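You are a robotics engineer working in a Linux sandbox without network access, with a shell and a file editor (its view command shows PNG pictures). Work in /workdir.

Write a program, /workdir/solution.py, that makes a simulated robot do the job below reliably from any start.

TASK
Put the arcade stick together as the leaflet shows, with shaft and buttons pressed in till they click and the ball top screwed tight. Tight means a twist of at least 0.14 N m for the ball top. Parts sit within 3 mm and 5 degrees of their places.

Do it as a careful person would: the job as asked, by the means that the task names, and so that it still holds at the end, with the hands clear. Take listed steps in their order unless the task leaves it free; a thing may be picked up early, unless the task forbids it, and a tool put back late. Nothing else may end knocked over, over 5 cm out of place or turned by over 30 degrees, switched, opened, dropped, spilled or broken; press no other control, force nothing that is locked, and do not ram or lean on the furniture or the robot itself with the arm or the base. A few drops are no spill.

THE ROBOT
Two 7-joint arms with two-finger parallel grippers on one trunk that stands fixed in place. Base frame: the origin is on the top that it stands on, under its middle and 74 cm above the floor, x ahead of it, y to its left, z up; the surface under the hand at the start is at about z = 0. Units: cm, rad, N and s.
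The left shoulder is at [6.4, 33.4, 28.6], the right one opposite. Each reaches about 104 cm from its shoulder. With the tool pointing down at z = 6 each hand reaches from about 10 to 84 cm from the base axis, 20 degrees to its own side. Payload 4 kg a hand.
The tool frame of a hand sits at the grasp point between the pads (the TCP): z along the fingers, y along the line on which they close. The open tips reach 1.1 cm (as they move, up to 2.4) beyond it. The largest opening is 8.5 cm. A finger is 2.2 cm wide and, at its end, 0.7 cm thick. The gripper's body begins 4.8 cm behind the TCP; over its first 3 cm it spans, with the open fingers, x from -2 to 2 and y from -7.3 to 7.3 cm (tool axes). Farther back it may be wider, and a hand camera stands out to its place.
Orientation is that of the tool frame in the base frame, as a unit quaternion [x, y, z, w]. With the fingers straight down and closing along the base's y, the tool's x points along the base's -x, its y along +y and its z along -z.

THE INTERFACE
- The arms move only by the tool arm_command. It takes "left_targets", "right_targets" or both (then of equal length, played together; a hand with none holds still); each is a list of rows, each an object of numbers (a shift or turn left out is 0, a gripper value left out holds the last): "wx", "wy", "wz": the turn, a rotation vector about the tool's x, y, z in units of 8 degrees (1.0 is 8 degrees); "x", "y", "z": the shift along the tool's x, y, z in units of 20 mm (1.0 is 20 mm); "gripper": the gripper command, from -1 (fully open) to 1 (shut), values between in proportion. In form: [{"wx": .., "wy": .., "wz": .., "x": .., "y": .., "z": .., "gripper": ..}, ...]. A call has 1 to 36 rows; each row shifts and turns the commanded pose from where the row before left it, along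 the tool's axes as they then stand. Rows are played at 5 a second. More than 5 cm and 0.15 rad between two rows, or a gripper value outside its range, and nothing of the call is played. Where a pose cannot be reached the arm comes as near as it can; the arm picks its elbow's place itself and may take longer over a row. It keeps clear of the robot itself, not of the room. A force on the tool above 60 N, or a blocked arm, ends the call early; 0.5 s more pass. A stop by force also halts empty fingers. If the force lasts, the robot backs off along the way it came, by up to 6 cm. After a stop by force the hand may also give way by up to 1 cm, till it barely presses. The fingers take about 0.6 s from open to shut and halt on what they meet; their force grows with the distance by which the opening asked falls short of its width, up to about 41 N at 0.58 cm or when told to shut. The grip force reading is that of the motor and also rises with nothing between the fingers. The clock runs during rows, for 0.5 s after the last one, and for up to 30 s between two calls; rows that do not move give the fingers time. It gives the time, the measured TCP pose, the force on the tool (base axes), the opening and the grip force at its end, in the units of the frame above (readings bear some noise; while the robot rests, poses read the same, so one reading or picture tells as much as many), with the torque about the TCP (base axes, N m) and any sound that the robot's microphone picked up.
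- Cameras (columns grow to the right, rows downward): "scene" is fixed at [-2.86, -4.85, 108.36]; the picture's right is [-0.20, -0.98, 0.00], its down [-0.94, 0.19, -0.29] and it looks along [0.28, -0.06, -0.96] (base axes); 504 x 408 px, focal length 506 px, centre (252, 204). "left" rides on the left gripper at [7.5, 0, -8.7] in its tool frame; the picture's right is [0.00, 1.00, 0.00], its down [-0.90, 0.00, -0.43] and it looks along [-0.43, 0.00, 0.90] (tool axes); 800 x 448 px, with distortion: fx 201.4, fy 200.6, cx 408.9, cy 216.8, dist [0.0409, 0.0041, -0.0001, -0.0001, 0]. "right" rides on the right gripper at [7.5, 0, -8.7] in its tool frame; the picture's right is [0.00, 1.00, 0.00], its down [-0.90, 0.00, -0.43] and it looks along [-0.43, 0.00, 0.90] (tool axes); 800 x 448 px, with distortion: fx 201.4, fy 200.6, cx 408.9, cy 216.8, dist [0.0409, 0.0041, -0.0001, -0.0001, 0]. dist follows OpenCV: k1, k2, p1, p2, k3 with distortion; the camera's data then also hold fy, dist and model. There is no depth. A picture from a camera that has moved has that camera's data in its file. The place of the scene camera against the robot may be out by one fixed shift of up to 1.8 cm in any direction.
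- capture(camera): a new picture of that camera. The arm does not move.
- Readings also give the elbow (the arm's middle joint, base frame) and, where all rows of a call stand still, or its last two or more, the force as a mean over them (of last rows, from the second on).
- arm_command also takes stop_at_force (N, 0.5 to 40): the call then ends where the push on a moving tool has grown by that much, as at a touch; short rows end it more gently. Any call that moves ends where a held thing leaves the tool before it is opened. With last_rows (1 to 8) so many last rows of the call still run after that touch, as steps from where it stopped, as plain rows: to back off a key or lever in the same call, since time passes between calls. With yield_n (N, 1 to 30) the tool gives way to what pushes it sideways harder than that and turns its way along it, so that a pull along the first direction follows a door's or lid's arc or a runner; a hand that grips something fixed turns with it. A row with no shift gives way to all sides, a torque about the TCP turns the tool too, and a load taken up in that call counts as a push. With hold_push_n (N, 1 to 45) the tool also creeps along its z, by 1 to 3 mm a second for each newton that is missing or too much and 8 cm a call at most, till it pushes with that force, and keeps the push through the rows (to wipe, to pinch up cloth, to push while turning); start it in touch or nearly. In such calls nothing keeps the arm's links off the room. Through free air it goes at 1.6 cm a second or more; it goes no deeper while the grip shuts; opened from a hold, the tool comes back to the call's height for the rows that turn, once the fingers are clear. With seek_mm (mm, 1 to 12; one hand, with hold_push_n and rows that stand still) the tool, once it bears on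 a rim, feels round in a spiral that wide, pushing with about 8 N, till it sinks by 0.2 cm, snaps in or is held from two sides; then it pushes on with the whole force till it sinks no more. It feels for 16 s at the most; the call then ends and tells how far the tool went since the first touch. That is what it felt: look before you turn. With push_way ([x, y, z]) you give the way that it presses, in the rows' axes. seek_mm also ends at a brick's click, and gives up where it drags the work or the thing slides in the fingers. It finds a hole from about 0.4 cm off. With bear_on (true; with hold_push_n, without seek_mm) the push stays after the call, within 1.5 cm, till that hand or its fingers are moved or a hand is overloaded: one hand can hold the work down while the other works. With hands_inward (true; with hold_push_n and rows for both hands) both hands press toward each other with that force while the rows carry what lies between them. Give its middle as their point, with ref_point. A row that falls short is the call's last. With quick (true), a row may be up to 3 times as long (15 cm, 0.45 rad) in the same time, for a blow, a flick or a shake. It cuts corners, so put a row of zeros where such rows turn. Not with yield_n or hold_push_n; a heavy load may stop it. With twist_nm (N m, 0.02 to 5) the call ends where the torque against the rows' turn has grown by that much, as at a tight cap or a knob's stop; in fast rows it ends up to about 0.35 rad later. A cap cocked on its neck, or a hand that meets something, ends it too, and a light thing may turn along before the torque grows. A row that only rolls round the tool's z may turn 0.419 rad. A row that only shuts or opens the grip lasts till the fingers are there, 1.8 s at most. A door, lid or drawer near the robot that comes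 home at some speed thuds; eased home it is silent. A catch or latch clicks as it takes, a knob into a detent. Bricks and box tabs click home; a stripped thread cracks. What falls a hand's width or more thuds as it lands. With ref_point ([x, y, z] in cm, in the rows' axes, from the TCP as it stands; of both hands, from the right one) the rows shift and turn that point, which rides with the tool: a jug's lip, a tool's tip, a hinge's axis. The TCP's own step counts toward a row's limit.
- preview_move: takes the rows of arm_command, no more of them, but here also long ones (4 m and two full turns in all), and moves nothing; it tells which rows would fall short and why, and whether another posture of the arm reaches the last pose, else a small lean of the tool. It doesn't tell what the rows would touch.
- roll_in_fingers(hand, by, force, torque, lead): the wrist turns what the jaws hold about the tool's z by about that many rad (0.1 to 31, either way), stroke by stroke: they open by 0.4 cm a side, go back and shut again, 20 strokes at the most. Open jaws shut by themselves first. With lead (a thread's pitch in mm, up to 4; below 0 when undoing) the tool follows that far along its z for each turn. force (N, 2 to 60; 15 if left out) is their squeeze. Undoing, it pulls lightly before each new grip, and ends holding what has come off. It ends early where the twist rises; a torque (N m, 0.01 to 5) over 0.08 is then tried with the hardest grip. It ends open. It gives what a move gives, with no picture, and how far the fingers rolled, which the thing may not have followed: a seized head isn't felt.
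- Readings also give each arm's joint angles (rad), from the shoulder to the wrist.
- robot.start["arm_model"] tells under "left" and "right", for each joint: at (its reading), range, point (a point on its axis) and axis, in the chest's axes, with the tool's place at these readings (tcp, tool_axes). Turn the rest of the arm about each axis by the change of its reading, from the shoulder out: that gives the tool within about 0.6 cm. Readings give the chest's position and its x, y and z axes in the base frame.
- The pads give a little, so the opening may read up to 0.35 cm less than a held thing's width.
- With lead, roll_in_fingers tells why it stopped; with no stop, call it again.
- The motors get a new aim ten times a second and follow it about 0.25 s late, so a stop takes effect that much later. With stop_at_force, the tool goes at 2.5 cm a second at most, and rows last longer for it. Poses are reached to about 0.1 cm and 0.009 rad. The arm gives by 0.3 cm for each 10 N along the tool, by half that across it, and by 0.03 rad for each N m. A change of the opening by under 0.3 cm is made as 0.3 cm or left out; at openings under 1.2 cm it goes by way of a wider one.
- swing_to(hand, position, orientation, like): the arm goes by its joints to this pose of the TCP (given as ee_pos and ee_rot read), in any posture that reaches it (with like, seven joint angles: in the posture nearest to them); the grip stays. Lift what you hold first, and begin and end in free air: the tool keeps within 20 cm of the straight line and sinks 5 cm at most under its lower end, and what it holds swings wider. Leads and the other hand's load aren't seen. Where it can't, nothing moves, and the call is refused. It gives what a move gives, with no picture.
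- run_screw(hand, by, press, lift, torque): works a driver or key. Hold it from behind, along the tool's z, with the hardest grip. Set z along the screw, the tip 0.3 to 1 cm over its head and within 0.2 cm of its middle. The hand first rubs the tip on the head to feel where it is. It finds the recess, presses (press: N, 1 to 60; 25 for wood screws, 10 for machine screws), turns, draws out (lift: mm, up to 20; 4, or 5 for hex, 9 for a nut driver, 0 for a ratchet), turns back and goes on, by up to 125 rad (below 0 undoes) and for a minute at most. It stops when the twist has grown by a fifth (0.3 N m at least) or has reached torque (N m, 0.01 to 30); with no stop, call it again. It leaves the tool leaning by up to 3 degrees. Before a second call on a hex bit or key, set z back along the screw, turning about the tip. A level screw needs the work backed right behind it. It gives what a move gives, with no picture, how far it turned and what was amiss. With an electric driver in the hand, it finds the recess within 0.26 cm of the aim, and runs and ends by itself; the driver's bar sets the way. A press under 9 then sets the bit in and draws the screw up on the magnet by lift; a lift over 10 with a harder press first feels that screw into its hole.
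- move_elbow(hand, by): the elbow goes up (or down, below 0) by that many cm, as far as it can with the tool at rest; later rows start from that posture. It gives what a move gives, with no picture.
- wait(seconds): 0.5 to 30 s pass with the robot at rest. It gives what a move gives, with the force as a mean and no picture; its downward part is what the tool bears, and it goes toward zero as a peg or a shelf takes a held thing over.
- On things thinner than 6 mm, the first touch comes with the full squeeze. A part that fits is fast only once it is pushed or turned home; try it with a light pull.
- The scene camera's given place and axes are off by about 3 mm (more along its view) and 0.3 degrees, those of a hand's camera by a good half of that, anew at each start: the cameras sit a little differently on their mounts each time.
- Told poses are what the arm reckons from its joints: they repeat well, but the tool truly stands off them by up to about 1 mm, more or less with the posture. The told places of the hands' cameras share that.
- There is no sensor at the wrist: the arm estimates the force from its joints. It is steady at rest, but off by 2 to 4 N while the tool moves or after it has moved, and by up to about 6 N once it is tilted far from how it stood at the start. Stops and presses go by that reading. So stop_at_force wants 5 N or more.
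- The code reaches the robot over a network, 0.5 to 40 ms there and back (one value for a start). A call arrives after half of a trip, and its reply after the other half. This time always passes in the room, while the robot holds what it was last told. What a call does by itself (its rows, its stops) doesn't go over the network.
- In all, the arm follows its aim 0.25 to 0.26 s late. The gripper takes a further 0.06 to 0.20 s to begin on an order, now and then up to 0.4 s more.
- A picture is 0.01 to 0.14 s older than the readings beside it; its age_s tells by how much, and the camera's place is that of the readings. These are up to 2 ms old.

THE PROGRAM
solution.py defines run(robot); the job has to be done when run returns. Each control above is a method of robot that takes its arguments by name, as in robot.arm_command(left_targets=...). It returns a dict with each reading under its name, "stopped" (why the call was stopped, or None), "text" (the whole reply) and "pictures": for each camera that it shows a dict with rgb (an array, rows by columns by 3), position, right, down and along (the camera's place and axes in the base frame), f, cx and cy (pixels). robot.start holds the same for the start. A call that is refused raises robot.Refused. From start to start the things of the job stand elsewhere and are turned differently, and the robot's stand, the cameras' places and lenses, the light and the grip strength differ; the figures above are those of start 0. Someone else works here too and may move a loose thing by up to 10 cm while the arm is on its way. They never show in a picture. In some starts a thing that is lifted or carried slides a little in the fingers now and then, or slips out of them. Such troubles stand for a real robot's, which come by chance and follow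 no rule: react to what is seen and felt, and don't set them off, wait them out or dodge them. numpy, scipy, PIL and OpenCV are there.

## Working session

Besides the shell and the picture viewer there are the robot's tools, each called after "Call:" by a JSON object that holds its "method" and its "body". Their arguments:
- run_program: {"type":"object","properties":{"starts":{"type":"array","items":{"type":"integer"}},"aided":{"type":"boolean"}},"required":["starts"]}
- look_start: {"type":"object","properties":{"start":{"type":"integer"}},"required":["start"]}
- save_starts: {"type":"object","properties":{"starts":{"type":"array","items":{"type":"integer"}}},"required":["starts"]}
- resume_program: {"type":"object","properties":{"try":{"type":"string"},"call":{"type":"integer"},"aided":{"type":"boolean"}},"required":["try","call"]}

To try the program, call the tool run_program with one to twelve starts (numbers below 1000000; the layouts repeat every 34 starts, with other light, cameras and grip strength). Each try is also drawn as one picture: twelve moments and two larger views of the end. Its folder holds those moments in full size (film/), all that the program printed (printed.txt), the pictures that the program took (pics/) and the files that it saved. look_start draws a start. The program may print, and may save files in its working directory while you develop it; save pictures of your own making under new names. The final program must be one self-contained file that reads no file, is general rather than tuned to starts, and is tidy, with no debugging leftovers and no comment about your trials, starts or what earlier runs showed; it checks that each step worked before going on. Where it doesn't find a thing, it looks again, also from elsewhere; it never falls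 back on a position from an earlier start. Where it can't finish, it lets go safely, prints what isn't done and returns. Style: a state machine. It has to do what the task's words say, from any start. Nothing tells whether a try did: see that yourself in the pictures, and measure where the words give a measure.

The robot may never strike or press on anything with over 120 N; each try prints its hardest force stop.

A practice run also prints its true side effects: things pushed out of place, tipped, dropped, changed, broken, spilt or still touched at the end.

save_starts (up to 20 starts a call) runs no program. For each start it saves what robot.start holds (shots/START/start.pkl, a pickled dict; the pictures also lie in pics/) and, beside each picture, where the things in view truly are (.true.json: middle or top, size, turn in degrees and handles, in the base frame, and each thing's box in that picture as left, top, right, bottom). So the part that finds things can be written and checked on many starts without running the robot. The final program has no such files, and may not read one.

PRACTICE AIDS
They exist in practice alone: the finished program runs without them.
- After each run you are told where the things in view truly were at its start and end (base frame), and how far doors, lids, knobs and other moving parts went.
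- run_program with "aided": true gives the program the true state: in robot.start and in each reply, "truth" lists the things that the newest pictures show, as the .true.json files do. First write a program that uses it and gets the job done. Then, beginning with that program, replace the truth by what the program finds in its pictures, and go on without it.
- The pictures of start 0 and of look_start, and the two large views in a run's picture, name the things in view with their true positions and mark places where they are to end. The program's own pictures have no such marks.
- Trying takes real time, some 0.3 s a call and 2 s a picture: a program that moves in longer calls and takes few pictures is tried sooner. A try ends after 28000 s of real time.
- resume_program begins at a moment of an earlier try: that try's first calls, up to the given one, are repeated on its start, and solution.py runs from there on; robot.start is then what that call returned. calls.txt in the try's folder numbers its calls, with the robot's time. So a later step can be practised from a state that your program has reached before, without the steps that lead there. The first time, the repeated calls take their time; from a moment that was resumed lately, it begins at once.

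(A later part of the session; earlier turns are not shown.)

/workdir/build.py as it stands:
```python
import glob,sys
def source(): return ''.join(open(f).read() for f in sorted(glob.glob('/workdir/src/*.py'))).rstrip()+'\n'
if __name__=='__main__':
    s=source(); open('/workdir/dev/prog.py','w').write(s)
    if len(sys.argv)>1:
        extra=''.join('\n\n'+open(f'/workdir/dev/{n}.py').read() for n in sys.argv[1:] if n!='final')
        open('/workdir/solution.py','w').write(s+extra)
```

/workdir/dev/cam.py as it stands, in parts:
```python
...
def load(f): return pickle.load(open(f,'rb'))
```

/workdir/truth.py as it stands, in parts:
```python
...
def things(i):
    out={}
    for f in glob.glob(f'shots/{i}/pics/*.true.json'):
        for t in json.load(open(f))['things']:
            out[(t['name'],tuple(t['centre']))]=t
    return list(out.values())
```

```bash
cd /workdir; cat src/60_scene.py dev/off.py dev/t4.py; cat solution.py
```

```text
# ----------------------------------------------------------------- the scene


class Scene:
    """What is known of the things on the table."""

    def __init__(self):
        self.case = self.leaflet = self.board = None
        self.table = None       # outline of the table top, as far as it has been seen
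        self.parts = []         # the loose parts
        self.fitted = []        # the steps that are done

    def leaflet_solid(self):
        return self.leaflet.world(np.r_[leaflet_face(*grid(span(-21.3, 21.3, 3), span(0, 30.8, 3)).T),
                                        block((-21.3, 21.3), (0, 19.8), (0, 0), 3)])

    def blinds(self):
        """The large things that hide the table."""
        bases = [np.concatenate([circle(ARM_BASE_RADIUS, 16) + (*base, z) for z in span(0, 42, 3)])
                 for base in ARM_BASES]
        case = self.case.world(block((-15, 15), (-10, 10), (0, PANEL), 3))
        return [case, self.leaflet_solid(), MAST_FOOT, MAST_BRACKET, MAST_POLE, *bases]

    def inside_table(self, point):
        return cv2.pointPolygonTest(self.table, (float(point[0]), float(point[1])), True)

    def levels(self, point):
        """The heights of what a part at this point may rest on."""
        if np.all(np.abs(self.case.local(point)[:2]) < (15, 10)):
            return [PANEL]
        if self.board is None:
            return [0.0]
        beyond = np.max(np.abs(self.board.local(point)[:2]) - BOARD[:2])
        return [BOARD[2]] if beyond < -2 else [0.0] if beyond > 2 else [0.0, BOARD[2]]

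    def seat(self, step):
        """Where the foot of a step's part belongs."""
        return self.case.world((*step.place, step.foot))

    def footprints(self, without):
        """Everything on the table as (points of its footprint, its top)."""
        yield self.case.world(block((-15, 15), (-10, 10), (0, 0), 30)), PANEL
        for depth in span(0, LEAFLET_TOP * np.tan(LEAFLET_LEAN), 0.4):
            yield (self.leaflet.world(block((-21.4, 21.4), (depth - 0.2, 20), (0, 0), 50)),
                   (depth + 0.4) / np.tan(LEAFLET_LEAN))
        if self.board is not None:
            yield self.board.world(block((-BOARD[0], BOARD[0]), (-BOARD[1], BOARD[1]), (0, 0), 30)), BOARD[2]
            for x, y, radius, top in (HOLDER, *PEGS):
                yield self.board.world(circle(radius, 12) + (x, y, 0)), top
        fitted = [Part(step.shape, step.colour, self.seat(step), UP) for step in self.fitted if step not in without]
        for part in fitted + [part for part in self.parts if part not in without]:
            rings = [part.foot + circle(r, 12) @ axes_about(part.axis).T + z * part.axis
                     for r, z in part.shape.profile]
            for low, high in zip(rings, rings[1:]):
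                yield np.r_[low, high], max(low[:, 2].max(), high[:, 2].max())


class Heights:
    """How high things stand at each place of the table, widened by a margin."""
    PER_CM = 5

    def __init__(self, scene, idle, without=()):
        self.maps = {0: np.zeros((PLAN_SIZE[::-1] * self.PER_CM).astype(int), np.uint8)}
        self.robot = self.maps[0].copy()
        if scene.leaflet is None:
            self.maps[0][:] = (LEAFLET_TOP + 0.5) * self.PER_CM
        else:
            self.draw(self.maps[0], scene.footprints(without))
        self.draw(self.robot, [(MAST_FOOT, 4.6), (MAST_BRACKET, 11.2), (MAST_POLE, 51),
                               (HAND_BODY @ idle.R.T + idle.p, 51)]
                  + [(circle(ARM_BASE_RADIUS, 24) + (*base, 0), 51) for base in ARM_BASES])
        self.robot = self.widen(self.robot, 0.4)

    def cells(self, points):
        return np.rint((points[..., :2] - PLAN_ORIGIN) * self.PER_CM).astype(np.int32)

    def draw(self, layer, footprints):
        for points, top in sorted(footprints, key=lambda item: item[1]):
            cv2.fillConvexPoly(layer, cv2.convexHull(self.cells(points)), int(round(top * self.PER_CM)))

    def widen(self, layer, margin):
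        size = 2 * round(margin * self.PER_CM) + 1
        return cv2.dilate(layer, cv2.getStructuringElement(cv2.MORPH_ELLIPSE, (size, size)))

    def room(self, points, margin):
        """The least height of the points, along their last axis, over what is under them."""
        if margin not in self.maps:
            self.maps[margin] = np.maximum(self.widen(self.maps[0], margin), self.robot)
        cells = np.clip(self.cells(points), 0, np.array(self.robot.shape[::-1]) - 1)
        tops = self.maps[margin][cells[..., 1], cells[..., 0]]
        return (points[..., 2] - np.where(tops == 255, 999, tops / self.PER_CM)).min(-1)


def table_tint(views, clears, case):
    """The tint of the table in one camera's pictures, taken round the case."""
    ring = case.world(block((-36, 36), (-20, 14), (0, 0), 1))
    samples = [tints(view.sample(view.image, view.project(ring)[None])[0])[view.shows(view.project(ring), clear)]
               for view, clear in zip(views, clears)]
    return np.median(np.concatenate(samples), 0)


def find_table(views, clears, grounds, case):
    """The convex outline of the plain, table-coloured ground round the case."""
    points = plan_points(2, 0)
    votes = np.zeros(points.shape[:2])
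    for view, clear, ground in zip(views, clears, grounds):
        pixels = view.project(points)
        tint = tints(view.sample(view.image, pixels)) - ground
        plain = (np.abs(tint[..., 0]) < 0.07) & (np.abs(tint[..., 1]) < 0.1) & (np.abs(tint[..., 2]) < 0.55)
        votes += view.shows(pixels, clear) * unit(view.eye - points)[..., 2] ** 3 * np.where(plain, 1, -1.5)
    plain = cv2.morphologyEx(np.uint8(votes > 0.05), cv2.MORPH_OPEN, np.ones((7, 7), np.uint8))
    plain |= np.all(np.abs(case.local(points)[..., :2]) < (21, 16), -1) & (votes >= 0)
    labels = cv2.connectedComponents(plain, connectivity=4)[1]
    x, y = np.rint((np.array(case[:2]) - PLAN_ORIGIN) * 2).astype(int)
    return cv2.convexHull(points[labels == labels[y, x]][:, :2].astype(np.float32))


def parts_in_view(view, clear, ground, scene):
    """The parts that one picture shows on the table, each with a first guess of its shape."""
    spots = [spot for spot in find_spots(view, clear, ground) if scene.inside_table(spot.middle) > -1.5]
    parts = []
    for spot in spots:
        others = [other for other in spots if other is not spot
                  and np.linalg.norm(other.middle - spot.middle) < 3.3]
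        if spot.colour in ("black", "white") and any(
                other.colour not in ("black", "white") or (other.colour, other.area) > (spot.colour, spot.area)
                and other.area > 0.6 * spot.area for other in others):
            continue    # the shadow of another part, or a glint on it
        part = identify([view], spot.middle, spot.colour, scene.levels(spot.middle), thorough=False)
        if part.score > 0.3 and spot.area > (1.2 if spot.colour in ("black", "white") else 3):
            part.score *= spot.weight
            parts.append(part)
    return parts


def merge_parts(sightings):
    """Join the sightings of each part from several pictures; the scores add up."""
    groups = []
    for part in sorted(sightings, key=lambda part: -part.score):
        for group in groups:
            if group[0].colour == part.colour and np.linalg.norm((group[0].middle - part.middle)[:2]) < 2.4:
                group.append(part)
                break
        else:
            groups.append([part])
    parts = []
    for group in groups:
        shape = max(SHAPES_OF_COLOUR[group[0].colour], key=lambda s: sum(p.score for p in group if p.shape is s))
        best = next(part for part in group if part.shape is shape)
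        parts.append(Part(shape, best.colour, best.foot, best.axis, sum(part.score for part in group)))
    return parts


def shaft_in_holder(views, board):
    """Seek the shaft at both ends of the board: gives the board the right way round, and the shaft."""
    finds = []
    for frame in (board, Frame(board.x, board.y, board.yaw + np.pi)):
        foot = frame.world((*HOLDER[:2], BOARD[2]))
        middle = foot + SHAFT.height / 2 * UP
        seen = [search(view, middle, None, SHAFT, [UP], BOARD[2], 0.8)[0] for view in views
                if view.shows(view.project(np.array([foot, middle]))).all() and unit(view.eye - foot)[2] > 0.6]
        finds.append((np.mean([find.score for find in seen] or [0]), frame, foot))
    score, frame, foot = max(finds, key=lambda find: find[0])
    return frame, Part(SHAFT, None, foot, UP, score)


import sys,pickle,glob,time,numpy as np,cv2
sys.path[:0]=['/workdir','/workdir/dev']
import build; open('/workdir/dev/prog.py','w').write(build.source())
import prog as P
from prog import *
import truth as _t
def things(r):
    out={(t['name'],tuple(t['centre'])):t for t in _t.things(r)}
    for f in glob.glob(f'/workdir/runs/014_start{r}/*.pkl'):
        for t in pickle.load(open(f,'rb'))['truth']:
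            if not any(k[0]==t['name'] and np.linalg.norm(np.subtract(k[1],t['centre']))<1 for k in out): out[(t['name'],tuple(t['centre']))]=t
    return list(out.values())
np.set_printoptions(precision=2,suppress=True,linewidth=170)
def pose_of(st,h): return Pose(np.array(st[h+'_ee_pos'],float),Rotation.from_quat(st[h+'_ee_rot']).as_matrix())
def oldview(f,h=None):
    d=pickle.load(open(f,'rb')); st=d['state']
    if h is None: h='left' if f.split('/')[-1][0] in 'Ll' else 'right'
    v=View(d,pose_of(st,h),st[h+'_finger_gap'],np.zeros(6)); v.truth=d.get('truth'); v.rgb=d['rgb']; return v
SURV=(1,2,4,7,13,14,17,19,22,23,24,31)
def survey(r): return [oldview(f'/workdir/runs/014_start{r}/{n}.pkl') for n in 'R1 L1 R3 L3 R0 L0 R2 L2'.split()]
def sheet(ims,cols,f='/workdir/m.png'):
    ims=[i for i in ims if i is not None]
    while len(ims)%cols: ims.append(ims[0]*0)
    cv2.imwrite(f,np.vstack([np.hstack(ims[r:r+cols]) for r in range(0,len(ims),cols)]))
def overlay(v,part,half=None,size=440,text=''):
    uv=v.project(part.middle); half=half or max(14,1.25*max(part.shape.radius*1.25,part.shape.height*.55)*v.scale(part.middle)); sc=size/2/half
    M=np.array([[sc,0,size/2-sc*uv[0]],[0,sc,size/2-sc*uv[1]]])
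    im=cv2.warpAffine(np.ascontiguousarray(v.rgb[:,:,::-1]),M,(size,size),flags=cv2.INTER_CUBIC)
    if im.mean()<70: im=np.uint8(255*(im/255.)**.6)
    p,t,w=outline(part.shape,part.foot,part.axis,v.eye); px=v.project(p)
    for q,ww,sh in zip(px*sc+M[:,2],w,v.shows(px)): cv2.circle(im,(int(round(q[0])),int(round(q[1]))),1,(0,0,255) if not sh else (255,0,255) if ww==1 else (255,255,0),-1)
    cv2.putText(im,text,(2,12),0,.42,(255,0,255)); return im
from off import *
ims=[]
for r in SURV:
    t0=time.time(); V=survey(r); T=[t for t in things(r) if t['name'] not in('leaflet','peg board','arcade stick case','sand timer')]
    S=Scene(); S.case=find_case(V,()); S.leaflet=find_leaflet(V[:4],S.case)
    C=[v.clear&~v.mask(S.blinds(),2) for v in V]
    G=[table_tint(V[k::2],C[k::2],S.case) for k in(0,1)]*4
    S.table=find_table(V,C,G,S.case); S.board,sh=shaft_in_holder(V,find_board(V,C))
    S.parts=merge_parts([p for v,c,g in zip(V,C,G) for p in parts_in_view(v,c,g,S)])+[sh]
    out=[]; used=set()
    for t in T:
        d=[np.linalg.norm((p.middle-t['centre'])[:2]) for p in S.parts]; j=np.argmin(d); p=S.parts[j]
        if d[j]>1.5: out.append('MISSED '+t['name']); continue
        used.add(j)
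        if p.shape.name.split()[-1] not in t['name'] or d[j]>.6 or p.score<.8 or abs(p.middle[2]-t['centre'][2])>.4: out.append('%s:%s %.1f s%.2f z%.1f'%(t['name'][:7],p.shape.name[:5],d[j],p.score,p.middle[2]-t['centre'][2]))
    print(r,round(time.time()-t0,1),out,'FP',[(p.colour,p.middle[:2].round().tolist(),round(float(p.score),2)) for j,p in enumerate(S.parts) if j not in used])
    H=Heights(S,Pose(np.array([32,42,34.]),tool_axes(1.57))); im=cv2.applyColorMap(np.uint8(np.sqrt(np.maximum(H.maps[0],H.robot))*16),cv2.COLORMAP_JET)
    cv2.polylines(im,[H.cells(S.table)],True,(255,255,255),2); ims.append(cv2.resize(np.rot90(im[::-1]).copy(),None,fx=.55,fy=.55,interpolation=cv2.INTER_AREA))
sheet(ims,4)
import numpy as np, cv2, pickle
from scipy.spatial.transform import Rotation as Rot
DOWN=np.array([[-1,0,0],[0,1,0],[0,0,-1.]])
def Rz(a): return Rot.from_rotvec([0,0,a]).as_matrix()
def Ry(a): return Rot.from_rotvec([0,a,0]).as_matrix()
def Rx(a): return Rot.from_rotvec([a,0,0]).as_matrix()
def YAW(d): return Rz(np.radians(d))@DOWN
class Bot:
    def __init__(s,robot):
        s.r=robot; s.last=robot.start; s.c={h:s.pose(h) for h in('left','right')}
    def pose(s,h):
        return np.array(s.last[h+'_ee_pos'],float),Rot.from_quat(s.last[h+'_ee_rot']).as_matrix()
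    def sync(s,h): s.c[h]=s.pose(h)
    def show(s,h,tag=''):
        l=s.last
        ex=[x for x in l['text'].split('\n') if not x.startswith(('left_','right_','chest','clock','left joints','right joints'))]
        print(tag,h[0],'t',l['clock'],'p',l[h+'_ee_pos'],'q',l[h+'_ee_rot'],'F',l[h+'_contact_force'],'T',l[h+'_wrist_torque'],'gap',l[h+'_finger_gap'],l[h+'_gripper_force'],' | '.join(ex))
    def rows(s,p0,R0,p,R,step=3.5,rot=0.13,grip=None):
        rv=Rot.from_matrix(R0.T@R).as_rotvec()
        n=max(1,int(np.ceil(max(np.linalg.norm(p-p0)/step,np.linalg.norm(rv)/rot))))
        out=[];Rc=R0
        for i in range(n):
            d=Rc.T@(p-p0)/n/2.0; w=rv/n/np.radians(8)
            row=dict(x=float(d[0]),y=float(d[1]),z=float(d[2]),wx=float(w[0]),wy=float(w[1]),wz=float(w[2]))
            if grip is not None: row['gripper']=grip
            out.append(row); Rc=Rc@Rot.from_rotvec(rv/n).as_matrix()
        return out
    def cmd(s,h,rows,**k):
        s.last=s.r.arm_command(**{h+'_targets':rows},**k); return s.last
    def move(s,h,p,R=None,step=3.5,grip=None,quiet=False,**k):
        p0,R0=s.c[h]
        if R is None: R=R0
        p=np.array(p,float)
        rows=s.rows(p0,R0,p,R,step=step,grip=grip)
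        for i in range(0,len(rows),36):
            s.cmd(h,rows[i:i+36],**k)
        s.c[h]=(p,R)
        if s.last['stopped'] or 'out of reach' in s.last['text'] or 'hold_push_n' in k: s.sync(h)
        if not quiet: s.show(h,'move')
        return s.last
    def fine(s,h,p,R=None,tol=0.05):
        p=np.array(p,float); R=s.c[h][1] if R is None else R
        s.move(h,p,R,quiet=True)
        for i in range(4):
            pm,Rm=s.pose(h)
            if np.linalg.norm((pm-p)[:2])<tol: break
            s.c[h]=(p+0.7*(pm-p),R); s.move(h,p,R,quiet=True)
        s.show(h,'fine%d'%i)
    def snap(s,cam,name):
        r=s.r.capture(camera=cam); p=r['pictures'][cam]
        d=dict(p); d['state']={k:v for k,v in s.last.items() if k not in('pictures',)}
        d['truth']=r.get('truth'); s.truth=r.get('truth')
        pickle.dump(d,open(name+'.pkl','wb'))
        cv2.imwrite(name+'.png',p['rgb'][:,:,::-1]); return p
    def tell(s,name):
        print('   truth',[(t['centre'],t['yaw'],t['tilt']) for t in s.truth if name in t['name']])
    def grip(s,h,w):
        s.cmd(h,[dict(gripper=float(np.clip(1-2*w/8.5,-1,1)))]); s.show(h,'grip %.2f'%w)
    def swing(s,h,p,R,like=None):
        k={} if like is None else dict(like=list(like))
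        s.last=s.r.swing_to(hand=h,position=[float(x) for x in p],orientation=[float(x) for x in Rot.from_matrix(R).as_quat()],**k); s.c[h]=(np.array(p,float),R); s.show(h,'swing'); print('   ',s.last[h+'_joint angles'])
import time
def run(robot):
    t0=time.time()
    b=Bot(robot)
    def both(pl,Rl,pr,Rr):
        A=b.rows(*b.c['left'],np.array(pl,float),Rl,step=4.8,rot=.145); B=b.rows(*b.c['right'],np.array(pr,float),Rr,step=4.8,rot=.145)
        n=max(len(A),len(B)); A+=[dict(x=0)]*(n-len(A)); B+=[dict(x=0)]*(n-len(B))
        b.last=robot.arm_command(left_targets=A,right_targets=B); b.c={'left':(np.array(pl,float),Rl),'right':(np.array(pr,float),Rr)}
        if 'reach' in b.last['text'] or b.last['stopped']: b.show('left'); b.sync('left'); b.sync('right')
    for h,sg in(('left',1),('right',-1)):
        b.swing(h,[32,sg*42,34],YAW(sg*90),like=[.3,.1,0,1.6,0,1.4,1.3] if h=='right' else [-.3,.1,0,1.6,0,1.4,1.3])
    b.snap('left','L0'); b.snap('right','R0')
    both([34,12,34],YAW(90),[48,-42,34],YAW(-90)); b.snap('left','L1'); b.snap('right','R2')
    both([48,36,34],YAW(90),[34,-14,34],YAW(-90)); b.snap('left','L2'); b.snap('right','R1')
    both([16,17,34],YAW(60),[16,-20,34],YAW(-60)); b.snap('left','L3'); b.snap('right','R3')
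    print(round(time.time()-t0),b.last['clock'])
```

View /workdir/start0/pics/000_scene.png

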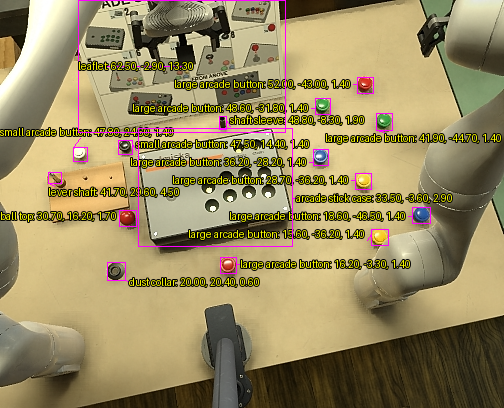

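```bash
cd /workdir; cat truth.py; python -c "
import truth
for t in truth.things(0): print(t)
"; cat dev/kin.py; ls runs; ls runs/010*; python - <<'E'
import truth,numpy as np
for r in range(34):
    T=truth.things(r)
    print(r,' '.join('%s(%d,%d)'%(t['name'][:2]+t['name'].split()[-1][:2],t['centre'][0],t['centre'][1]) for t in T if t['name'] not in ('leaflet',)))
E
```

```text
import json,glob
def things(i):
    out={}
    for f in glob.glob(f'shots/{i}/pics/*.true.json'):
        for t in json.load(open(f))['things']:
            out[(t['name'],tuple(t['centre']))]=t
    return list(out.values())
{'name': 'shaft sleeve', 'centre': [48.8, -8.3, 1.9], 'size': [1.4, 1.3, 3.8], 'yaw': -121.0, 'tilt': 0, 'foot_top_z': [0.0, 3.8], 'box': [382, 170, 390, 180]}
{'name': 'dust collar', 'centre': [20.0, 20.4, 0.6], 'size': [3.8, 3.6, 1.1], 'yaw': 111.0, 'tilt': 0, 'foot_top_z': [0.0, 1.1], 'box': [551, -40, 581, 1]}
{'name': 'large arcade button', 'centre': [52.0, -43.0, 1.4], 'size': [3.4, 3.4, 2.8], 'yaw': 36.0, 'tilt': 0, 'foot_top_z': [0.0, 2.8], 'box': [216, 179, 239, 195]}
{'name': 'large arcade button', 'centre': [15.6, -36.2, 1.4], 'size': [3.4, 3.4, 2.8], 'yaw': 90.0, 'tilt': 0, 'foot_top_z': [0.0, 2.8]}
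{'name': 'large arcade button', 'centre': [48.6, -31.8, 1.4], 'size': [3.4, 3.4, 2.8], 'yaw': -52.0, 'tilt': 0, 'foot_top_z': [0.0, 2.8], 'box': [265, 165, 286, 181]}
{'name': 'large arcade button', 'centre': [36.2, -28.2, 1.4], 'size': [3.4, 3.4, 2.8], 'yaw': -134.0, 'tilt': 0, 'foot_top_z': [0.0, 2.8], 'box': [263, 95, 288, 117]}
{'name': 'large arcade button', 'centre': [41.9, -44.7, 1.4], 'size': [3.4, 3.4, 2.8], 'yaw': 118.0, 'tilt': 0, 'foot_top_z': [0.0, 2.8], 'box': [181, 127, 211, 146]}
{'name': 'large arcade button', 'centre': [18.6, -46.5, 1.4], 'size': [3.4, 3.4, 2.8], 'yaw': 55.0, 'tilt': 0, 'foot_top_z': [0.0, 2.8], 'box': [52, -74, 112, -33]}
{'name': 'large arcade button', 'centre': [16.2, -3.3, 1.4], 'size': [3.4, 3.4, 2.8], 'yaw': -51.0, 'tilt': 0, 'foot_top_z': [0.0, 2.8], 'box': [402, -42, 415, -38]}
{'name': 'large arcade button', 'centre': [28.7, -36.2, 1.4], 'size': [3.4, 3.4, 2.8], 'yaw': -113.0, 'tilt': 0, 'foot_top_z': [0.0, 2.8], 'box': [192, 34, 227, 65]}
{'name': 'small arcade button', 'centre': [47.8, 24.6, 1.4], 'size': [2.8, 2.8, 2.8], 'yaw': 87.0, 'tilt': 0, 'foot_top_z': [0.0, 2.8], 'box': [531, 163, 549, 176]}
{'name': 'small arcade button', 'centre': [47.5, 14.4, 1.4], 'size': [2.8, 2.8, 2.8], 'yaw': -98.0, 'tilt': 0, 'foot_top_z': [0.0, 2.8], 'box': [484, 162, 499, 176]}
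{'name': 'lever shaft', 'centre': [41.7, 29.6, 4.5], 'size': [0.9, 0.9, 6.9], 'yaw': 91.0, 'tilt': 0, 'foot_top_z': [1.0, 7.9], 'box': [577, 135, 607, 144]}
{'name': 'ball top', 'centre': [30.7, 16.2, 1.7], 'size': [3.5, 3.5, 3.4], 'yaw': -34.0, 'tilt': 0, 'foot_top_z': [0.0, 3.4], 'box': [509, 57, 533, 83]}
{'name': 'leaflet', 'centre': [62.5, -2.9, 13.3], 'size': [42.0, 19.3, 26.5], 'yaw': -89.0, 'tilt': 0, 'foot_top_z': [0.0, 26.5], 'box': [289, 189, 545, 348]}
{'name': 'arcade stick case', 'centre': [33.5, -3.6, 2.9], 'size': [30.0, 20.0, 5.8], 'yaw': -90.0, 'tilt': 0, 'foot_top_z': [0.0, 5.8], 'box': [299, -3, 515, 151]}
import numpy as np
from scipy.spatial.transform import Rotation as Rot
def rodr(a,t):
    K=np.array([[0,-a[2],a[1]],[a[2],0,-a[0]],[-a[1],a[0],0]])
    return np.eye(3)+np.sin(t)*K+(1-np.cos(t))*K@K
class Kin:
    def __init__(s,start,h):
        m=start['arm_model'][h]; c=np.array(start['chest position']); A=np.array(start['chest axes']).T
        s.q0=np.array(m['at']); s.rng=np.array(m['range'])
        s.pt=np.array(m['point'])@A.T+c; s.ax=np.array(m['axis'])@A.T; s.ax/=np.linalg.norm(s.ax,axis=1)[:,None]
        s.tcp=A@np.array(m['tcp'])+c; s.R0=A@np.array(m['tool_axes']).T
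    def fk(s,q):
        R=np.eye(3); t=np.zeros(3); P=[];Ax=[]
        for i in range(7):
            P.append(R@s.pt[i]+t); Ax.append(R@s.ax[i])
            Ri=rodr(s.ax[i],q[i]-s.q0[i]); t=t+R@(s.pt[i]-Ri@s.pt[i]); R=R@Ri
        return R@s.tcp+t,R@s.R0,np.array(P),np.array(Ax)
    def ik(s,p,R,q,it=60,m=0.03):
        q=np.array(q,float)
        for _ in range(it):
            t,Rt,P,A=s.fk(q)
            e=np.r_[p-t,30*Rot.from_matrix(R@Rt.T).as_rotvec()]
            if np.linalg.norm(e)<0.02: return q,True
            J=np.r_[np.cross(A,t-P).T,30*A.T]
            free=np.ones(7,bool)
            for _ in range(3):
                Jf=J*free
                dq=Jf.T@np.linalg.solve(Jf@Jf.T+4*np.eye(6),e)
                hit=((q<=s.rng[:,0]+m)&(dq<0))|((q>=s.rng[:,1]-m)&(dq>0))
                if not hit.any(): break
                free&=~hit
            dq*=min(1,0.4/max(1e-9,abs(dq).max()))
            q=np.clip(q+dq,s.rng[:,0]+m,s.rng[:,1]-m)
        return q,False
003_start2
004_start0
005_start0
006_start0
007_start0
008_start0
008_start13
009_start0
010_start0
011_start0
012_start0
013_start0
014_start1
014_start13
014_start14
014_start17
014_start19
014_start2
014_start22
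014_start23
014_start24
014_start31
014_start4
014_start7
ba0.pkl
ba0.png
ba1.pkl
ba1.png
ba20.pkl
ba20.png
ba21.pkl
ba21.png
ba22.pkl
ba22.png
calls.txt
co0.pkl
co0.png
co1.pkl
co1.png
co2.pkl
co2.png
co3.pkl
co3.png
co4.pkl
co4.png
film
film.png
pics
printed.txt
sl1.pkl
sl1.png
sl2.pkl
sl2.png
sl3.pkl
sl3.png
solution.py
0 shsl(48,-8) duco(20,20) labu(52,-43) labu(15,-36) labu(48,-31) labu(36,-28) labu(41,-44) labu(18,-46) labu(16,-3) labu(28,-36) smbu(47,24) smbu(47,14) lesh(41,29) bato(30,16) arca(33,-3)
1 shsl(46,13) duco(50,21) labu(35,-45) labu(25,-36) labu(15,-37) labu(44,-49) labu(25,-48) labu(52,-34) labu(17,-14) labu(46,-33) smbu(12,-2) smbu(25,16) lesh(40,22) bato(32,15) arca(33,-13)
2 shsl(44,40) duco(35,26) labu(31,-21) labu(12,6) labu(42,-19) labu(13,-37) labu(27,-42) labu(42,-3) labu(34,-42) labu(25,-26) smbu(58,29) smbu(4,13) lesh(36,34) bato(10,15) pebo(34,28)
3 shsl(46,0) duco(55,31) labu(39,-20) labu(36,-27) labu(28,-25) labu(15,-30) labu(43,-39) labu(26,-14) labu(44,-26) labu(45,-13) smbu(47,39) smbu(11,18) lesh(39,42) bato(38,25) arca(33,6)
4 shsl(20,20) duco(46,27) labu(3,-21) labu(44,-27) labu(43,-10) labu(33,-28) labu(40,-36) labu(35,-19) labu(7,-14) labu(16,-27) smbu(18,41) smbu(14,1) lesh(35,39) bato(4,10) arca(28,1)
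5 shsl(20,37) duco(61,32) labu(42,-13) labu(48,-9) labu(14,-8) labu(39,-40) labu(34,-14) labu(21,-36) labu(42,-22) labu(14,-22) smbu(27,39) smbu(29,26) lesh(43,42) bato(28,32) pebo(40,36) arca(33,6)
6 shsl(48,20) duco(39,10) labu(58,-46) labu(43,-34) labu(11,-21) labu(50,-47) labu(37,-52) labu(36,-31) labu(17,-30) labu(23,-30) smbu(16,-15) smbu(18,15) lesh(40,28) bato(10,0) arca(33,-8)
7 shsl(2,8) duco(-5,18) labu(12,-24) labu(27,-39) labu(50,-33) labu(37,-26) labu(47,-13) labu(51,-22) labu(38,-48) labu(43,-18) smbu(10,-13) smbu(19,19) lesh(0,21) bato(5,14) arca(26,-7)
8 shsl(17,13) duco(17,40) labu(27,-38) labu(57,-24) labu(43,-21) labu(25,-15) labu(16,-6) labu(37,-13) labu(27,-26) labu(40,-28) smbu(25,45) smbu(26,38) lesh(45,38) bato(28,27) arca(33,6)
9 shsl(47,10) duco(25,35) labu(24,-32) labu(23,-17) labu(44,-27) labu(48,5) labu(38,-15) labu(18,14) labu(47,-13) smbu(47,22) smbu(54,32) lesh(39,44) bato(27,25) arca(33,6) pebo(36,38)
10 shsl(27,18) duco(20,17) labu(47,-34) labu(15,-20) labu(17,-52) labu(56,-40) labu(34,-52) labu(47,-45) labu(12,-40) labu(23,-37) smbu(24,8) smbu(51,21) lesh(40,23) bato(35,5) arca(33,-13)
11 shsl(33,37) duco(46,40) labu(20,-33) labu(36,-36) labu(41,-24) labu(33,-25) labu(47,-7) labu(14,2) labu(48,-21) labu(49,-32) smbu(11,18) smbu(21,39) lesh(39,28) bato(48,20) pebo(36,22) arca(33,-3)
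12 shsl(25,17) duco(41,20) labu(36,-40) labu(48,-50) labu(47,-40) labu(28,-39) labu(29,-32) labu(36,-55) labu(16,-48) labu(35,-29) smbu(47,2) smbu(20,18) lesh(51,26) bato(31,19) arca(33,-8)
13 shsl(46,3) duco(15,17) labu(10,-19) labu(48,-24) labu(40,-26) labu(29,-25) labu(48,-2) labu(54,-30) labu(38,-40) labu(30,-35) smbu(16,0) smbu(49,29) lesh(38,30) bato(27,38) arca(33,-3)
14 shsl(29,12) duco(29,23) labu(33,-35) labu(40,-46) labu(25,-44) labu(50,-46) labu(44,-35) labu(14,-25) labu(22,-53) smbu(15,-2) smbu(23,5) lesh(37,22) bato(49,12) arca(33,-13) pebo(34,16)
15 shsl(20,14) duco(50,35) labu(38,-14) labu(13,-1) labu(43,-35) labu(33,-37) labu(58,-28) labu(45,-14) labu(53,-22) smbu(27,33) smbu(47,18) lesh(41,40) bato(16,39) arca(33,6) pebo(38,35)
16 shsl(29,14) duco(49,23) labu(33,-36) labu(25,-44) labu(51,-39) labu(7,-19) labu(17,-22) labu(15,-57) labu(29,-55) labu(52,-54) smbu(38,30) smbu(20,8) lesh(40,19) bato(19,15) arca(33,-13)
17 shsl(38,-18) duco(15,9) labu(35,-34) labu(30,-44) labu(38,-58) labu(0,-42) labu(23,-35) labu(14,-37) labu(6,-21) labu(41,-51) smbu(32,8) smbu(11,23) lesh(23,20) bato(35,14) arca(23,-13)
18 shsl(29,6) duco(29,28) labu(32,-48) labu(32,-36) labu(47,-51) labu(18,-20) labu(23,-41) labu(38,-34) labu(16,-10) labu(60,-41) smbu(19,18) smbu(21,8) lesh(44,20) bato(47,-15) pebo(41,15)
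19 shsl(47,-6) duco(31,31) labu(31,-40) labu(42,-41) labu(16,-56) labu(20,-38) labu(14,-22) labu(46,-59) labu(47,-35) labu(31,-52) smbu(21,4) smbu(18,19) lesh(43,20) bato(30,11) arca(33,-13)
20 shsl(16,17) duco(17,36) labu(37,-35) labu(10,-22) labu(28,-15) labu(47,4) labu(15,-3) labu(45,-14) labu(15,6) labu(17,-14) smbu(51,34) smbu(48,20) lesh(41,40) bato(29,54) arca(33,6)
21 shsl(25,36) duco(55,42) labu(43,-27) labu(34,-28) labu(41,-15) labu(21,-38) labu(39,-36) labu(47,-4) labu(19,-14) labu(21,-30) smbu(16,14) smbu(25,44) lesh(41,38) bato(34,41) arca(33,6)
22 shsl(5,22) duco(37,0) labu(12,-50) labu(28,-23) labu(19,-30) labu(32,-32) labu(25,-38) labu(-2,-24) labu(35,-22) labu(41,-31) smbu(8,-3) smbu(38,18) lesh(30,31) bato(0,19) arca(23,-3)
23 shsl(33,36) duco(57,28) labu(7,-21) labu(15,-15) labu(39,-42) labu(32,-23) labu(39,-26) labu(55,-31) labu(19,-44) labu(25,-22) smbu(29,20) smbu(11,5) lesh(41,30) bato(23,20) pebo(38,25)
24 duco(7,7) labu(14,-19) labu(24,-29) labu(33,-32) labu(15,-50) labu(20,-39) labu(50,-37) labu(29,-45) smbu(13,16) smbu(40,20) lesh(32,29) bato(42,-4) arca(28,-8) sati(28,-93)
25 shsl(42,15) duco(24,23) labu(5,-20) labu(48,-15) labu(47,-24) labu(19,-22) labu(54,-37) labu(25,-43) labu(23,-29) labu(39,-35) smbu(42,24) smbu(33,38) lesh(32,30) bato(47,9) arca(33,-3)
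26 shsl(14,19) duco(21,41) labu(13,-22) labu(21,-31) labu(40,-29) labu(9,-3) labu(34,-18) labu(8,-13) labu(32,-31) labu(32,-40) smbu(6,24) smbu(32,40) lesh(31,33) bato(40,29) arca(28,1)
27 shsl(31,6) duco(36,12) labu(39,-32) labu(17,-27) labu(21,-37) labu(13,-11) labu(32,-33) labu(47,-36) labu(52,-45) labu(40,-40) smbu(18,18) smbu(26,5) lesh(44,22) bato(17,8) pebo(41,17)
28 shsl(46,29) duco(10,19) labu(47,-4) labu(13,7) labu(57,-19) labu(38,-38) labu(8,-13) labu(23,-13) labu(41,-22) labu(18,-25) smbu(46,12) smbu(20,36) lesh(33,43) bato(33,31) pebo(32,37)
29 shsl(44,17) duco(43,23) labu(38,-32) labu(18,-21) labu(30,-43) labu(25,-25) labu(46,-22) labu(37,-23) labu(39,-39) labu(15,-38) smbu(41,37) smbu(47,6) lesh(45,29) bato(23,19) arca(33,-3)
30 shsl(13,12) duco(33,16) labu(43,-45) labu(44,-38) labu(20,-38) labu(13,1) labu(11,-24) labu(45,-25) labu(27,-43) labu(11,-16) smbu(23,18) smbu(56,28) lesh(37,27) bato(30,38) arca(33,-3)
31 shsl(40,5) duco(22,9) labu(32,-45) labu(24,-40) labu(35,-37) labu(14,-41) labu(49,-17) labu(40,-44) labu(51,-53) labu(48,-30) smbu(60,10) smbu(28,22) lesh(40,23) bato(47,-8) pebo(37,17)
32 shsl(46,-2) duco(16,20) labu(22,-27) labu(51,-42) labu(10,-21) labu(43,-45) labu(48,-14) labu(28,-45) labu(16,-18) labu(38,-30) smbu(15,13) smbu(46,33) lesh(40,29) bato(51,18) arca(33,-8)
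33 shsl(43,42) duco(52,37) labu(38,-34) labu(26,-19) labu(52,-28) labu(47,-21) labu(13,-15) labu(38,-44) labu(20,-23) labu(47,-36) smbu(17,1) smbu(31,44) lesh(41,35) bato(33,34) pebo(39,29)
```

```bash
cd /workdir; grep -h -i -E "heard|stop|reach|twist" runs/0*/printed.txt | cut -c1-600 | sed -E 's/.*gap [0-9.]+ [0-9.]+//' | sed -E 's/[0-9.]+/N/g' | sort | uniq -c | sort -rn | head -30; cat runs/010_start0/solution.py | sed -n '/^def run/,$p'; head -c 1500 runs/010_start0/calls.txt; python - <<'E'
import pickle,numpy as np
for r in range(34):
    s=pickle.load(open(f'shots/{r}/start.pkl','rb'))
    if r==0: print(s.keys()); print(s['arm_model']['left']['range'])
    print(r,[ (np.round(s[h+'_ee_pos']).tolist(),np.round(s[h+'_joint angles'],1).tolist()) for h in('left','right')])
E
```

```text
    119  stop None
     11 [] ['stopped', 'text', 'clock', 'truth', 'pictures']
      8  fingers rolled: N | strokes: N | stopped: the twist at the wrist rose to the torque asked for
      3  stopped in row N (left hand): the force on the tool changed by as much as was asked; the commanded pose now lies on the row's line, as far along as the tool got
      3  stop stopped in row N (left hand): the force on the tool changed by as much as was asked; the commanded pose now lies on the row's line, as far along as the tool got
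      3  right hand out of reach, approached as far as the arm can: row N (row N: joint N, N at its end (N is at the shoulder); short by N cm and N rad)
      2 [('stopped', None), ('clock', N), ('fingers rolled', N), ('strokes', N), ('pictures', {})]
      2  left hand out of reach, approached as far as the arm can: row N (row N: joint N at its end (N is at the shoulder); short by N cm and N rad)
      1 taken dict_keys(['stopped', 'text', 'taken', 'pictures'])
      1 stopped in row N (left hand): the force on the tool changed by as much as was asked; the commanded pose now lies on the row's line, as far along as the tool got
      1 dict_keys(['stopped', 'text', 'clock', 'left_ee_pos', 'left_ee_rot', 'left_contact_force', 'left_wrist_torque', 'left_finger_gap', 'left_gripper_force', 'left_joint angles', 'left_elbow', 'right_ee_pos', 'right_ee_rot', 'right_contact_force', 'right_wrist_torque', 'right_finger_gap', 'right_gripper_force', 'right_joint angles', 'right_elbow', "left joints allow a turn about the tool's z of", 'chest position', 'chest axes', 'pictures']) dict_keys([])
      1 [('stopped', 'the twist at the wrist rose to the torque asked for'), ('clock', N), ('fingers rolled', N), ('strokes', N), ('pictures', {})]
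      1 ['heard: snap'] ['stopped', 'text', 'clock', 'heard', 'truth', 'pictures']
      1  heard: snap
def run(robot):
    b=Bot(robot); h='left'; L=np.array([32.34,5.61])
    b.fine(h,[*L,16]); b.snap(h,'sl1')
    b.move(h,[*L,11.5],step=.4,stop_at_force=6); b.snap(h,'sl2'); b.tell('sleeve')
    b.grip(h,3); b.move(h,[*L,16]); b.snap(h,'sl3'); b.tell('sleeve')
    b.move(h,[20,20.4,16],YAW(-30)); b.grip(h,5)
    print(b.last['left_joint angles'])
    b.fine(h,[20,20.4,4]); b.snap(h,'co0')
    b.fine(h,[20,20.4,2.85]); b.grip(h,0); b.move(h,[20,20.4,16]); b.snap(h,'co1'); b.tell('collar')
    b.move(h,[*L,16],DOWN); b.fine(h,[*L,14.2]); b.snap(h,'co2');b.tell('collar')
    b.move(h,[*L,8.8],step=.4,stop_at_force=6); b.snap(h,'co3'); b.tell('collar')
    b.grip(h,4); b.move(h,[*L,16]); b.snap(h,'co4'); b.tell('collar'); b.tell('sleeve')
    b.move(h,[30.7,16.2,16],YAW(90)); b.grip(h,5.5); b.fine(h,[30.7,16.2,3.0]); b.grip(h,0); b.move(h,[30.7,16.2,16])
    b.move(h,[*L,16],DOWN); b.fine(h,[*L,14.2]); b.snap(h,'ba0');b.tell('ball')
    b.move(h,[*L,12],step=.2,stop_at_force=6); b.snap(h,'ba1'); b.tell('ball')
    for i in range(3):
        b.last=robot.roll_in_fingers(hand=h,by=20,force=20,torque=0.2,lead=1.0); b.show(h,'roll'); print([ (k,v) for k,v in b.last.items() if not k.startswith(('left_','right_','chest','text','truth'))]); b.snap(h,'ba2%d'%i); b.tell('ball')
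1 2.8 s arm_command
2 3.9 s arm_command
3 5.3 s arm_command
4 6.2 s arm_command
5 7.5 s arm_command
6 9.7 s arm_command
7 10.5 s arm_command
8 11.2 s arm_command
9 11.2 s capture
10 12.6 s arm_command
11 12.6 s capture
12 13.3 s arm_command
13 14.1 s arm_command
14 14.8 s arm_command
15 15.5 s arm_command
16 16.2 s arm_command
17 17.0 s arm_command
18 17.7 s arm_command
19 18.4 s arm_command
20 19.1 s arm_command
21 19.9 s arm_command
22 20.6 s arm_command
23 21.3 s arm_command
24 22.1 s arm_command
25 22.1 s capture
26 22.8 s arm_command
27 23.8 s arm_command
28 24.9 s arm_command
29 24.9 s capture
30 26.9 s arm_command
31 28.4 s arm_command
32 29.5 s arm_command
33 30.8 s arm_command
34 32.7 s arm_command
35 32.8 s capture
36 33.5 s arm_command
37 34.2 s arm_command
38 35.0 s arm_command
39 35.7 s arm_command
40 36.4 s arm_command
41 36.4 s capture
42 39.4 s arm_command
43 39.4 s capture
44 40.4 s arm_command
45 41.3 s arm_command
46 41.4 s capture
47 43.2 s arm_command
48 44.4 s arm_command
49 45.7 s arm_command
50 45.7 s capture
51 47.0 s arm_command
52 48.1 s arm_command
53 49.3 s arm_command
54 49.4 s capture
55 51.7 s arm_command
56 52.4 s arm_command
57 53.1 s arm_command
58 53.9 s arm_command
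59 54.6 s arm_command
60 55.3 s arm_command
61 55.4 s capture
62 57.0 s arm_command
63 57.0 s capture
64 58.2 s arm_command
65 58.9 s arm_command
66 58.9 s capture
67 62.1 s arm_command
68 63.2 s arm_command
69 64.5 s arm_command
70 65.3 s arm_command
71 66.0 s arm_command
72 66dict_keys(['stopped', 'text', 'clock', 'left_ee_pos', 'left_ee_rot', 'left_contact_force', 'left_wrist_torque', 'left_finger_gap', 'left_gripper_force', 'left_joint angles', 'left_elbow', 'right_ee_pos', 'right_ee_rot', 'right_contact_force', 'right_wrist_torque', 'right_finger_gap', 'right_gripper_force', 'right_joint angles', 'right_elbow', 'chest position', 'chest axes', 'pictures', 'arm_model'])
[[-3.05433, 3.05433], [-2.19911, 2.19911], [-3.05433, 3.05433], [0.03491, 2.53073], [-3.05433, 3.05433], [-2.04204, 2.04204], [-3.05433, 3.05433]]
0 [([46.0, -3.0, 37.0], [0.7, 0.6, -0.0, 0.9, 0.0, 1.7, 2.4]), ([44.0, -52.0, 26.0], [-0.0, 0.3, 0.6, 1.6, -0.2, 1.2, -2.5])]
1 [([54.0, -5.0, 29.0], [0.6, 0.8, -0.2, 0.7, 0.1, 1.6, 2.4]), ([41.0, -46.0, 33.0], [0.4, 0.2, 0.9, 1.6, -0.2, 1.4, -2.6])]
2 [([50.0, 22.0, 29.0], [-0.3, 0.5, -0.9, 1.4, 0.4, 1.4, 2.5]), ([44.0, -14.0, 30.0], [0.0, 0.4, -0.6, 1.5, 0.2, 1.3, 2.5])]
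3 [([44.0, 12.0, 30.0], [0.1, 0.4, -0.5, 1.5, 0.2, 1.3, 2.5]), ([47.0, -27.0, 27.0], [-0.7, 0.7, -1.4, 1.6, 0.7, 1.5, 2.3])]
4 [([43.0, 15.0, 34.0], [-0.1, 0.3, -0.7, 1.4, 0.2, 1.5, 2.5]), ([45.0, -31.0, 29.0], [-0.8, 0.7, -1.6, 1.7, 0.7, 1.5, 2.4])]
5 [([44.0, 32.0, 30.0], [-0.9, 0.6, -1.5, 1.7, 0.6, 1.4, 2.5]), ([37.0, -5.0, 30.0], [0.6, 0.3, -0.2, 1.6, 0.0, 1.3, 2.4])]
6 [([54.0, 6.0, 29.0], [0.3, 0.6, -0.4, 1.1, 0.2, 1.5, 2.5]), ([46.0, -43.0, 27.0], [0.5, 0.4, 1.1, 1.7, -0.4, 1.3, -2.5])]
7 [([46.0, 5.0, 37.0], [0.4, 0.4, -0.3, 1.1, 0.1, 1.6, 2.4]), ([52.0, -45.0, 26.0], [0.3, 0.5, 0.9, 1.4, -0.4, 1.3, -2.5])]
8 [([42.0, 18.0, 36.0], [-0.1, 0.2, -0.6, 1.5, 0.1, 1.5, 2.6]), ([43.0, -16.0, 28.0], [-0.1, 0.4, -0.8, 1.6, 0.3, 1.3, 2.5])]
9 [([42.0, 19.0, 30.0], [-0.2, 0.3, -0.7, 1.6, 0.2, 1.3, 2.6]), ([45.0, -10.0, 32.0], [0.2, 0.4, -0.4, 1.4, 0.2, 1.4, 2.5])]
10 [([46.0, -6.0, 37.0], [0.8, 0.6, 0.1, 0.8, -0.0, 1.7, 2.4]), ([43.0, -46.0, 27.0], [0.4, 0.3, 1.0, 1.7, -0.3, 1.3, -2.5])]
11 [([43.0, 16.0, 28.0], [-0.1, 0.4, -0.8, 1.6, 0.3, 1.3, 2.4]), ([48.0, -26.0, 31.0], [-0.6, 0.6, -1.3, 1.5, 0.6, 1.5, 2.4])]
12 [([46.0, 6.0, 37.0], [0.4, 0.4, -0.4, 1.1, 0.1, 1.6, 2.4]), ([55.0, -41.0, 26.0], [0.4, 0.6, 0.9, 1.4, -0.5, 1.4, -2.6])]
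13 [([37.0, 8.0, 35.0], [0.4, 0.2, -0.4, 1.5, 0.1, 1.5, 2.4]), ([41.0, -20.0, 36.0], [-0.5, 0.4, -1.3, 1.5, 0.4, 1.5, 2.4])]
14 [([46.0, -1.0, 37.0], [0.7, 0.5, 0.0, 1.0, -0.0, 1.7, 2.5]), ([47.0, -49.0, 37.0], [0.2, 0.4, 0.9, 1.3, -0.3, 1.6, -2.5])]
15 [([43.0, 16.0, 28.0], [-0.1, 0.3, -0.7, 1.6, 0.2, 1.3, 2.5]), ([44.0, -12.0, 31.0], [0.1, 0.4, -0.6, 1.5, 0.2, 1.4, 2.4])]
16 [([46.0, 1.0, 37.0], [0.6, 0.5, -0.1, 1.0, 0.0, 1.6, 2.4]), ([43.0, -44.0, 35.0], [0.6, 0.3, 1.3, 1.6, -0.3, 1.5, -2.5])]
17 [([54.0, -1.0, 28.0], [0.6, 0.7, -0.1, 0.9, 0.1, 1.5, 2.5]), ([37.0, -52.0, 32.0], [-0.0, 0.1, 0.6, 1.7, -0.1, 1.3, -2.5])]
18 [([46.0, 2.0, 37.0], [0.6, 0.5, -0.2, 1.0, 0.1, 1.6, 2.4]), ([42.0, -56.0, 30.0], [-0.2, 0.3, 0.5, 1.5, -0.2, 1.3, -2.4])]
19 [([46.0, -4.0, 37.0], [0.8, 0.6, 0.1, 0.8, -0.0, 1.7, 2.4]), ([36.0, -49.0, 35.0], [-0.0, 0.1, 0.5, 1.7, -0.0, 1.4, -2.6])]
20 [([36.0, 29.0, 36.0], [2.0, -0.6, 1.1, 1.7, 0.5, 1.7, 2.2]), ([45.0, -8.0, 31.0], [0.3, 0.4, -0.4, 1.4, 0.2, 1.4, 2.4])]
21 [([44.0, 12.0, 28.0], [0.0, 0.4, -0.7, 1.5, 0.3, 1.3, 2.4]), ([47.0, -27.0, 28.0], [-0.7, 0.7, -1.4, 1.6, 0.7, 1.5, 2.3])]
22 [([45.0, 8.0, 34.0], [0.3, 0.4, -0.4, 1.3, 0.1, 1.5, 2.5]), ([39.0, -37.0, 32.0], [1.9, -0.7, 1.3, 1.8, 0.7, 1.6, 2.4])]
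23 [([42.0, 19.0, 29.0], [-0.0, 0.2, -0.5, 1.7, 0.1, 1.3, 2.7]), ([43.0, -16.0, 29.0], [-0.1, 0.4, -0.8, 1.6, 0.3, 1.3, 2.5])]
24 [([46.0, -3.0, 37.0], [0.7, 0.6, 0.0, 0.9, -0.0, 1.7, 2.4]), ([46.0, -60.0, 28.0], [-0.3, 0.4, 0.4, 1.4, -0.2, 1.3, -2.4])]
25 [([45.0, 9.0, 28.0], [0.2, 0.4, -0.5, 1.5, 0.2, 1.3, 2.4]), ([43.0, -33.0, 30.0], [2.1, -0.7, 1.4, 1.7, 0.7, 1.6, 2.4])]
26 [([46.0, 5.0, 37.0], [0.5, 0.4, -0.2, 1.1, 0.1, 1.6, 2.5]), ([44.0, -37.0, 32.0], [0.8, 0.4, 1.3, 1.6, -0.3, 1.4, -2.6])]
27 [([54.0, 3.0, 30.0], [0.4, 0.7, -0.4, 1.0, 0.2, 1.5, 2.4]), ([44.0, -43.0, 33.0], [0.6, 0.3, 1.1, 1.6, -0.3, 1.4, -2.6])]
28 [([45.0, 31.0, 28.0], [-0.8, 0.5, -1.3, 1.7, 0.5, 1.3, 2.6]), ([37.0, -5.0, 35.0], [0.6, 0.3, -0.2, 1.4, 0.0, 1.5, 2.4])]
29 [([46.0, 7.0, 37.0], [0.4, 0.4, -0.3, 1.2, 0.1, 1.6, 2.4]), ([38.0, -26.0, 35.0], [2.1, -0.5, 1.3, 1.7, 0.5, 1.6, 2.3])]
30 [([54.0, 8.0, 29.0], [0.3, 0.6, -0.5, 1.1, 0.3, 1.5, 2.5]), ([36.0, -29.0, 34.0], [2.0, -0.6, 1.2, 1.8, 0.5, 1.6, 2.3])]
31 [([46.0, 4.0, 37.0], [0.6, 0.4, -0.1, 1.1, 0.0, 1.6, 2.5]), ([45.0, -44.0, 36.0], [0.5, 0.3, 1.1, 1.5, -0.3, 1.5, -2.6])]
32 [([46.0, 5.0, 37.0], [0.5, 0.4, -0.2, 1.1, 0.1, 1.6, 2.5]), ([45.0, -31.0, 32.0], [-0.8, 0.6, -1.5, 1.6, 0.6, 1.6, 2.4])]
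33 [([41.0, 21.0, 27.0], [-0.6, 0.5, -1.3, 1.7, 0.5, 1.3, 2.3]), ([49.0, -24.0, 28.0], [-0.4, 0.5, -1.0, 1.5, 0.4, 1.4, 2.5])]
```

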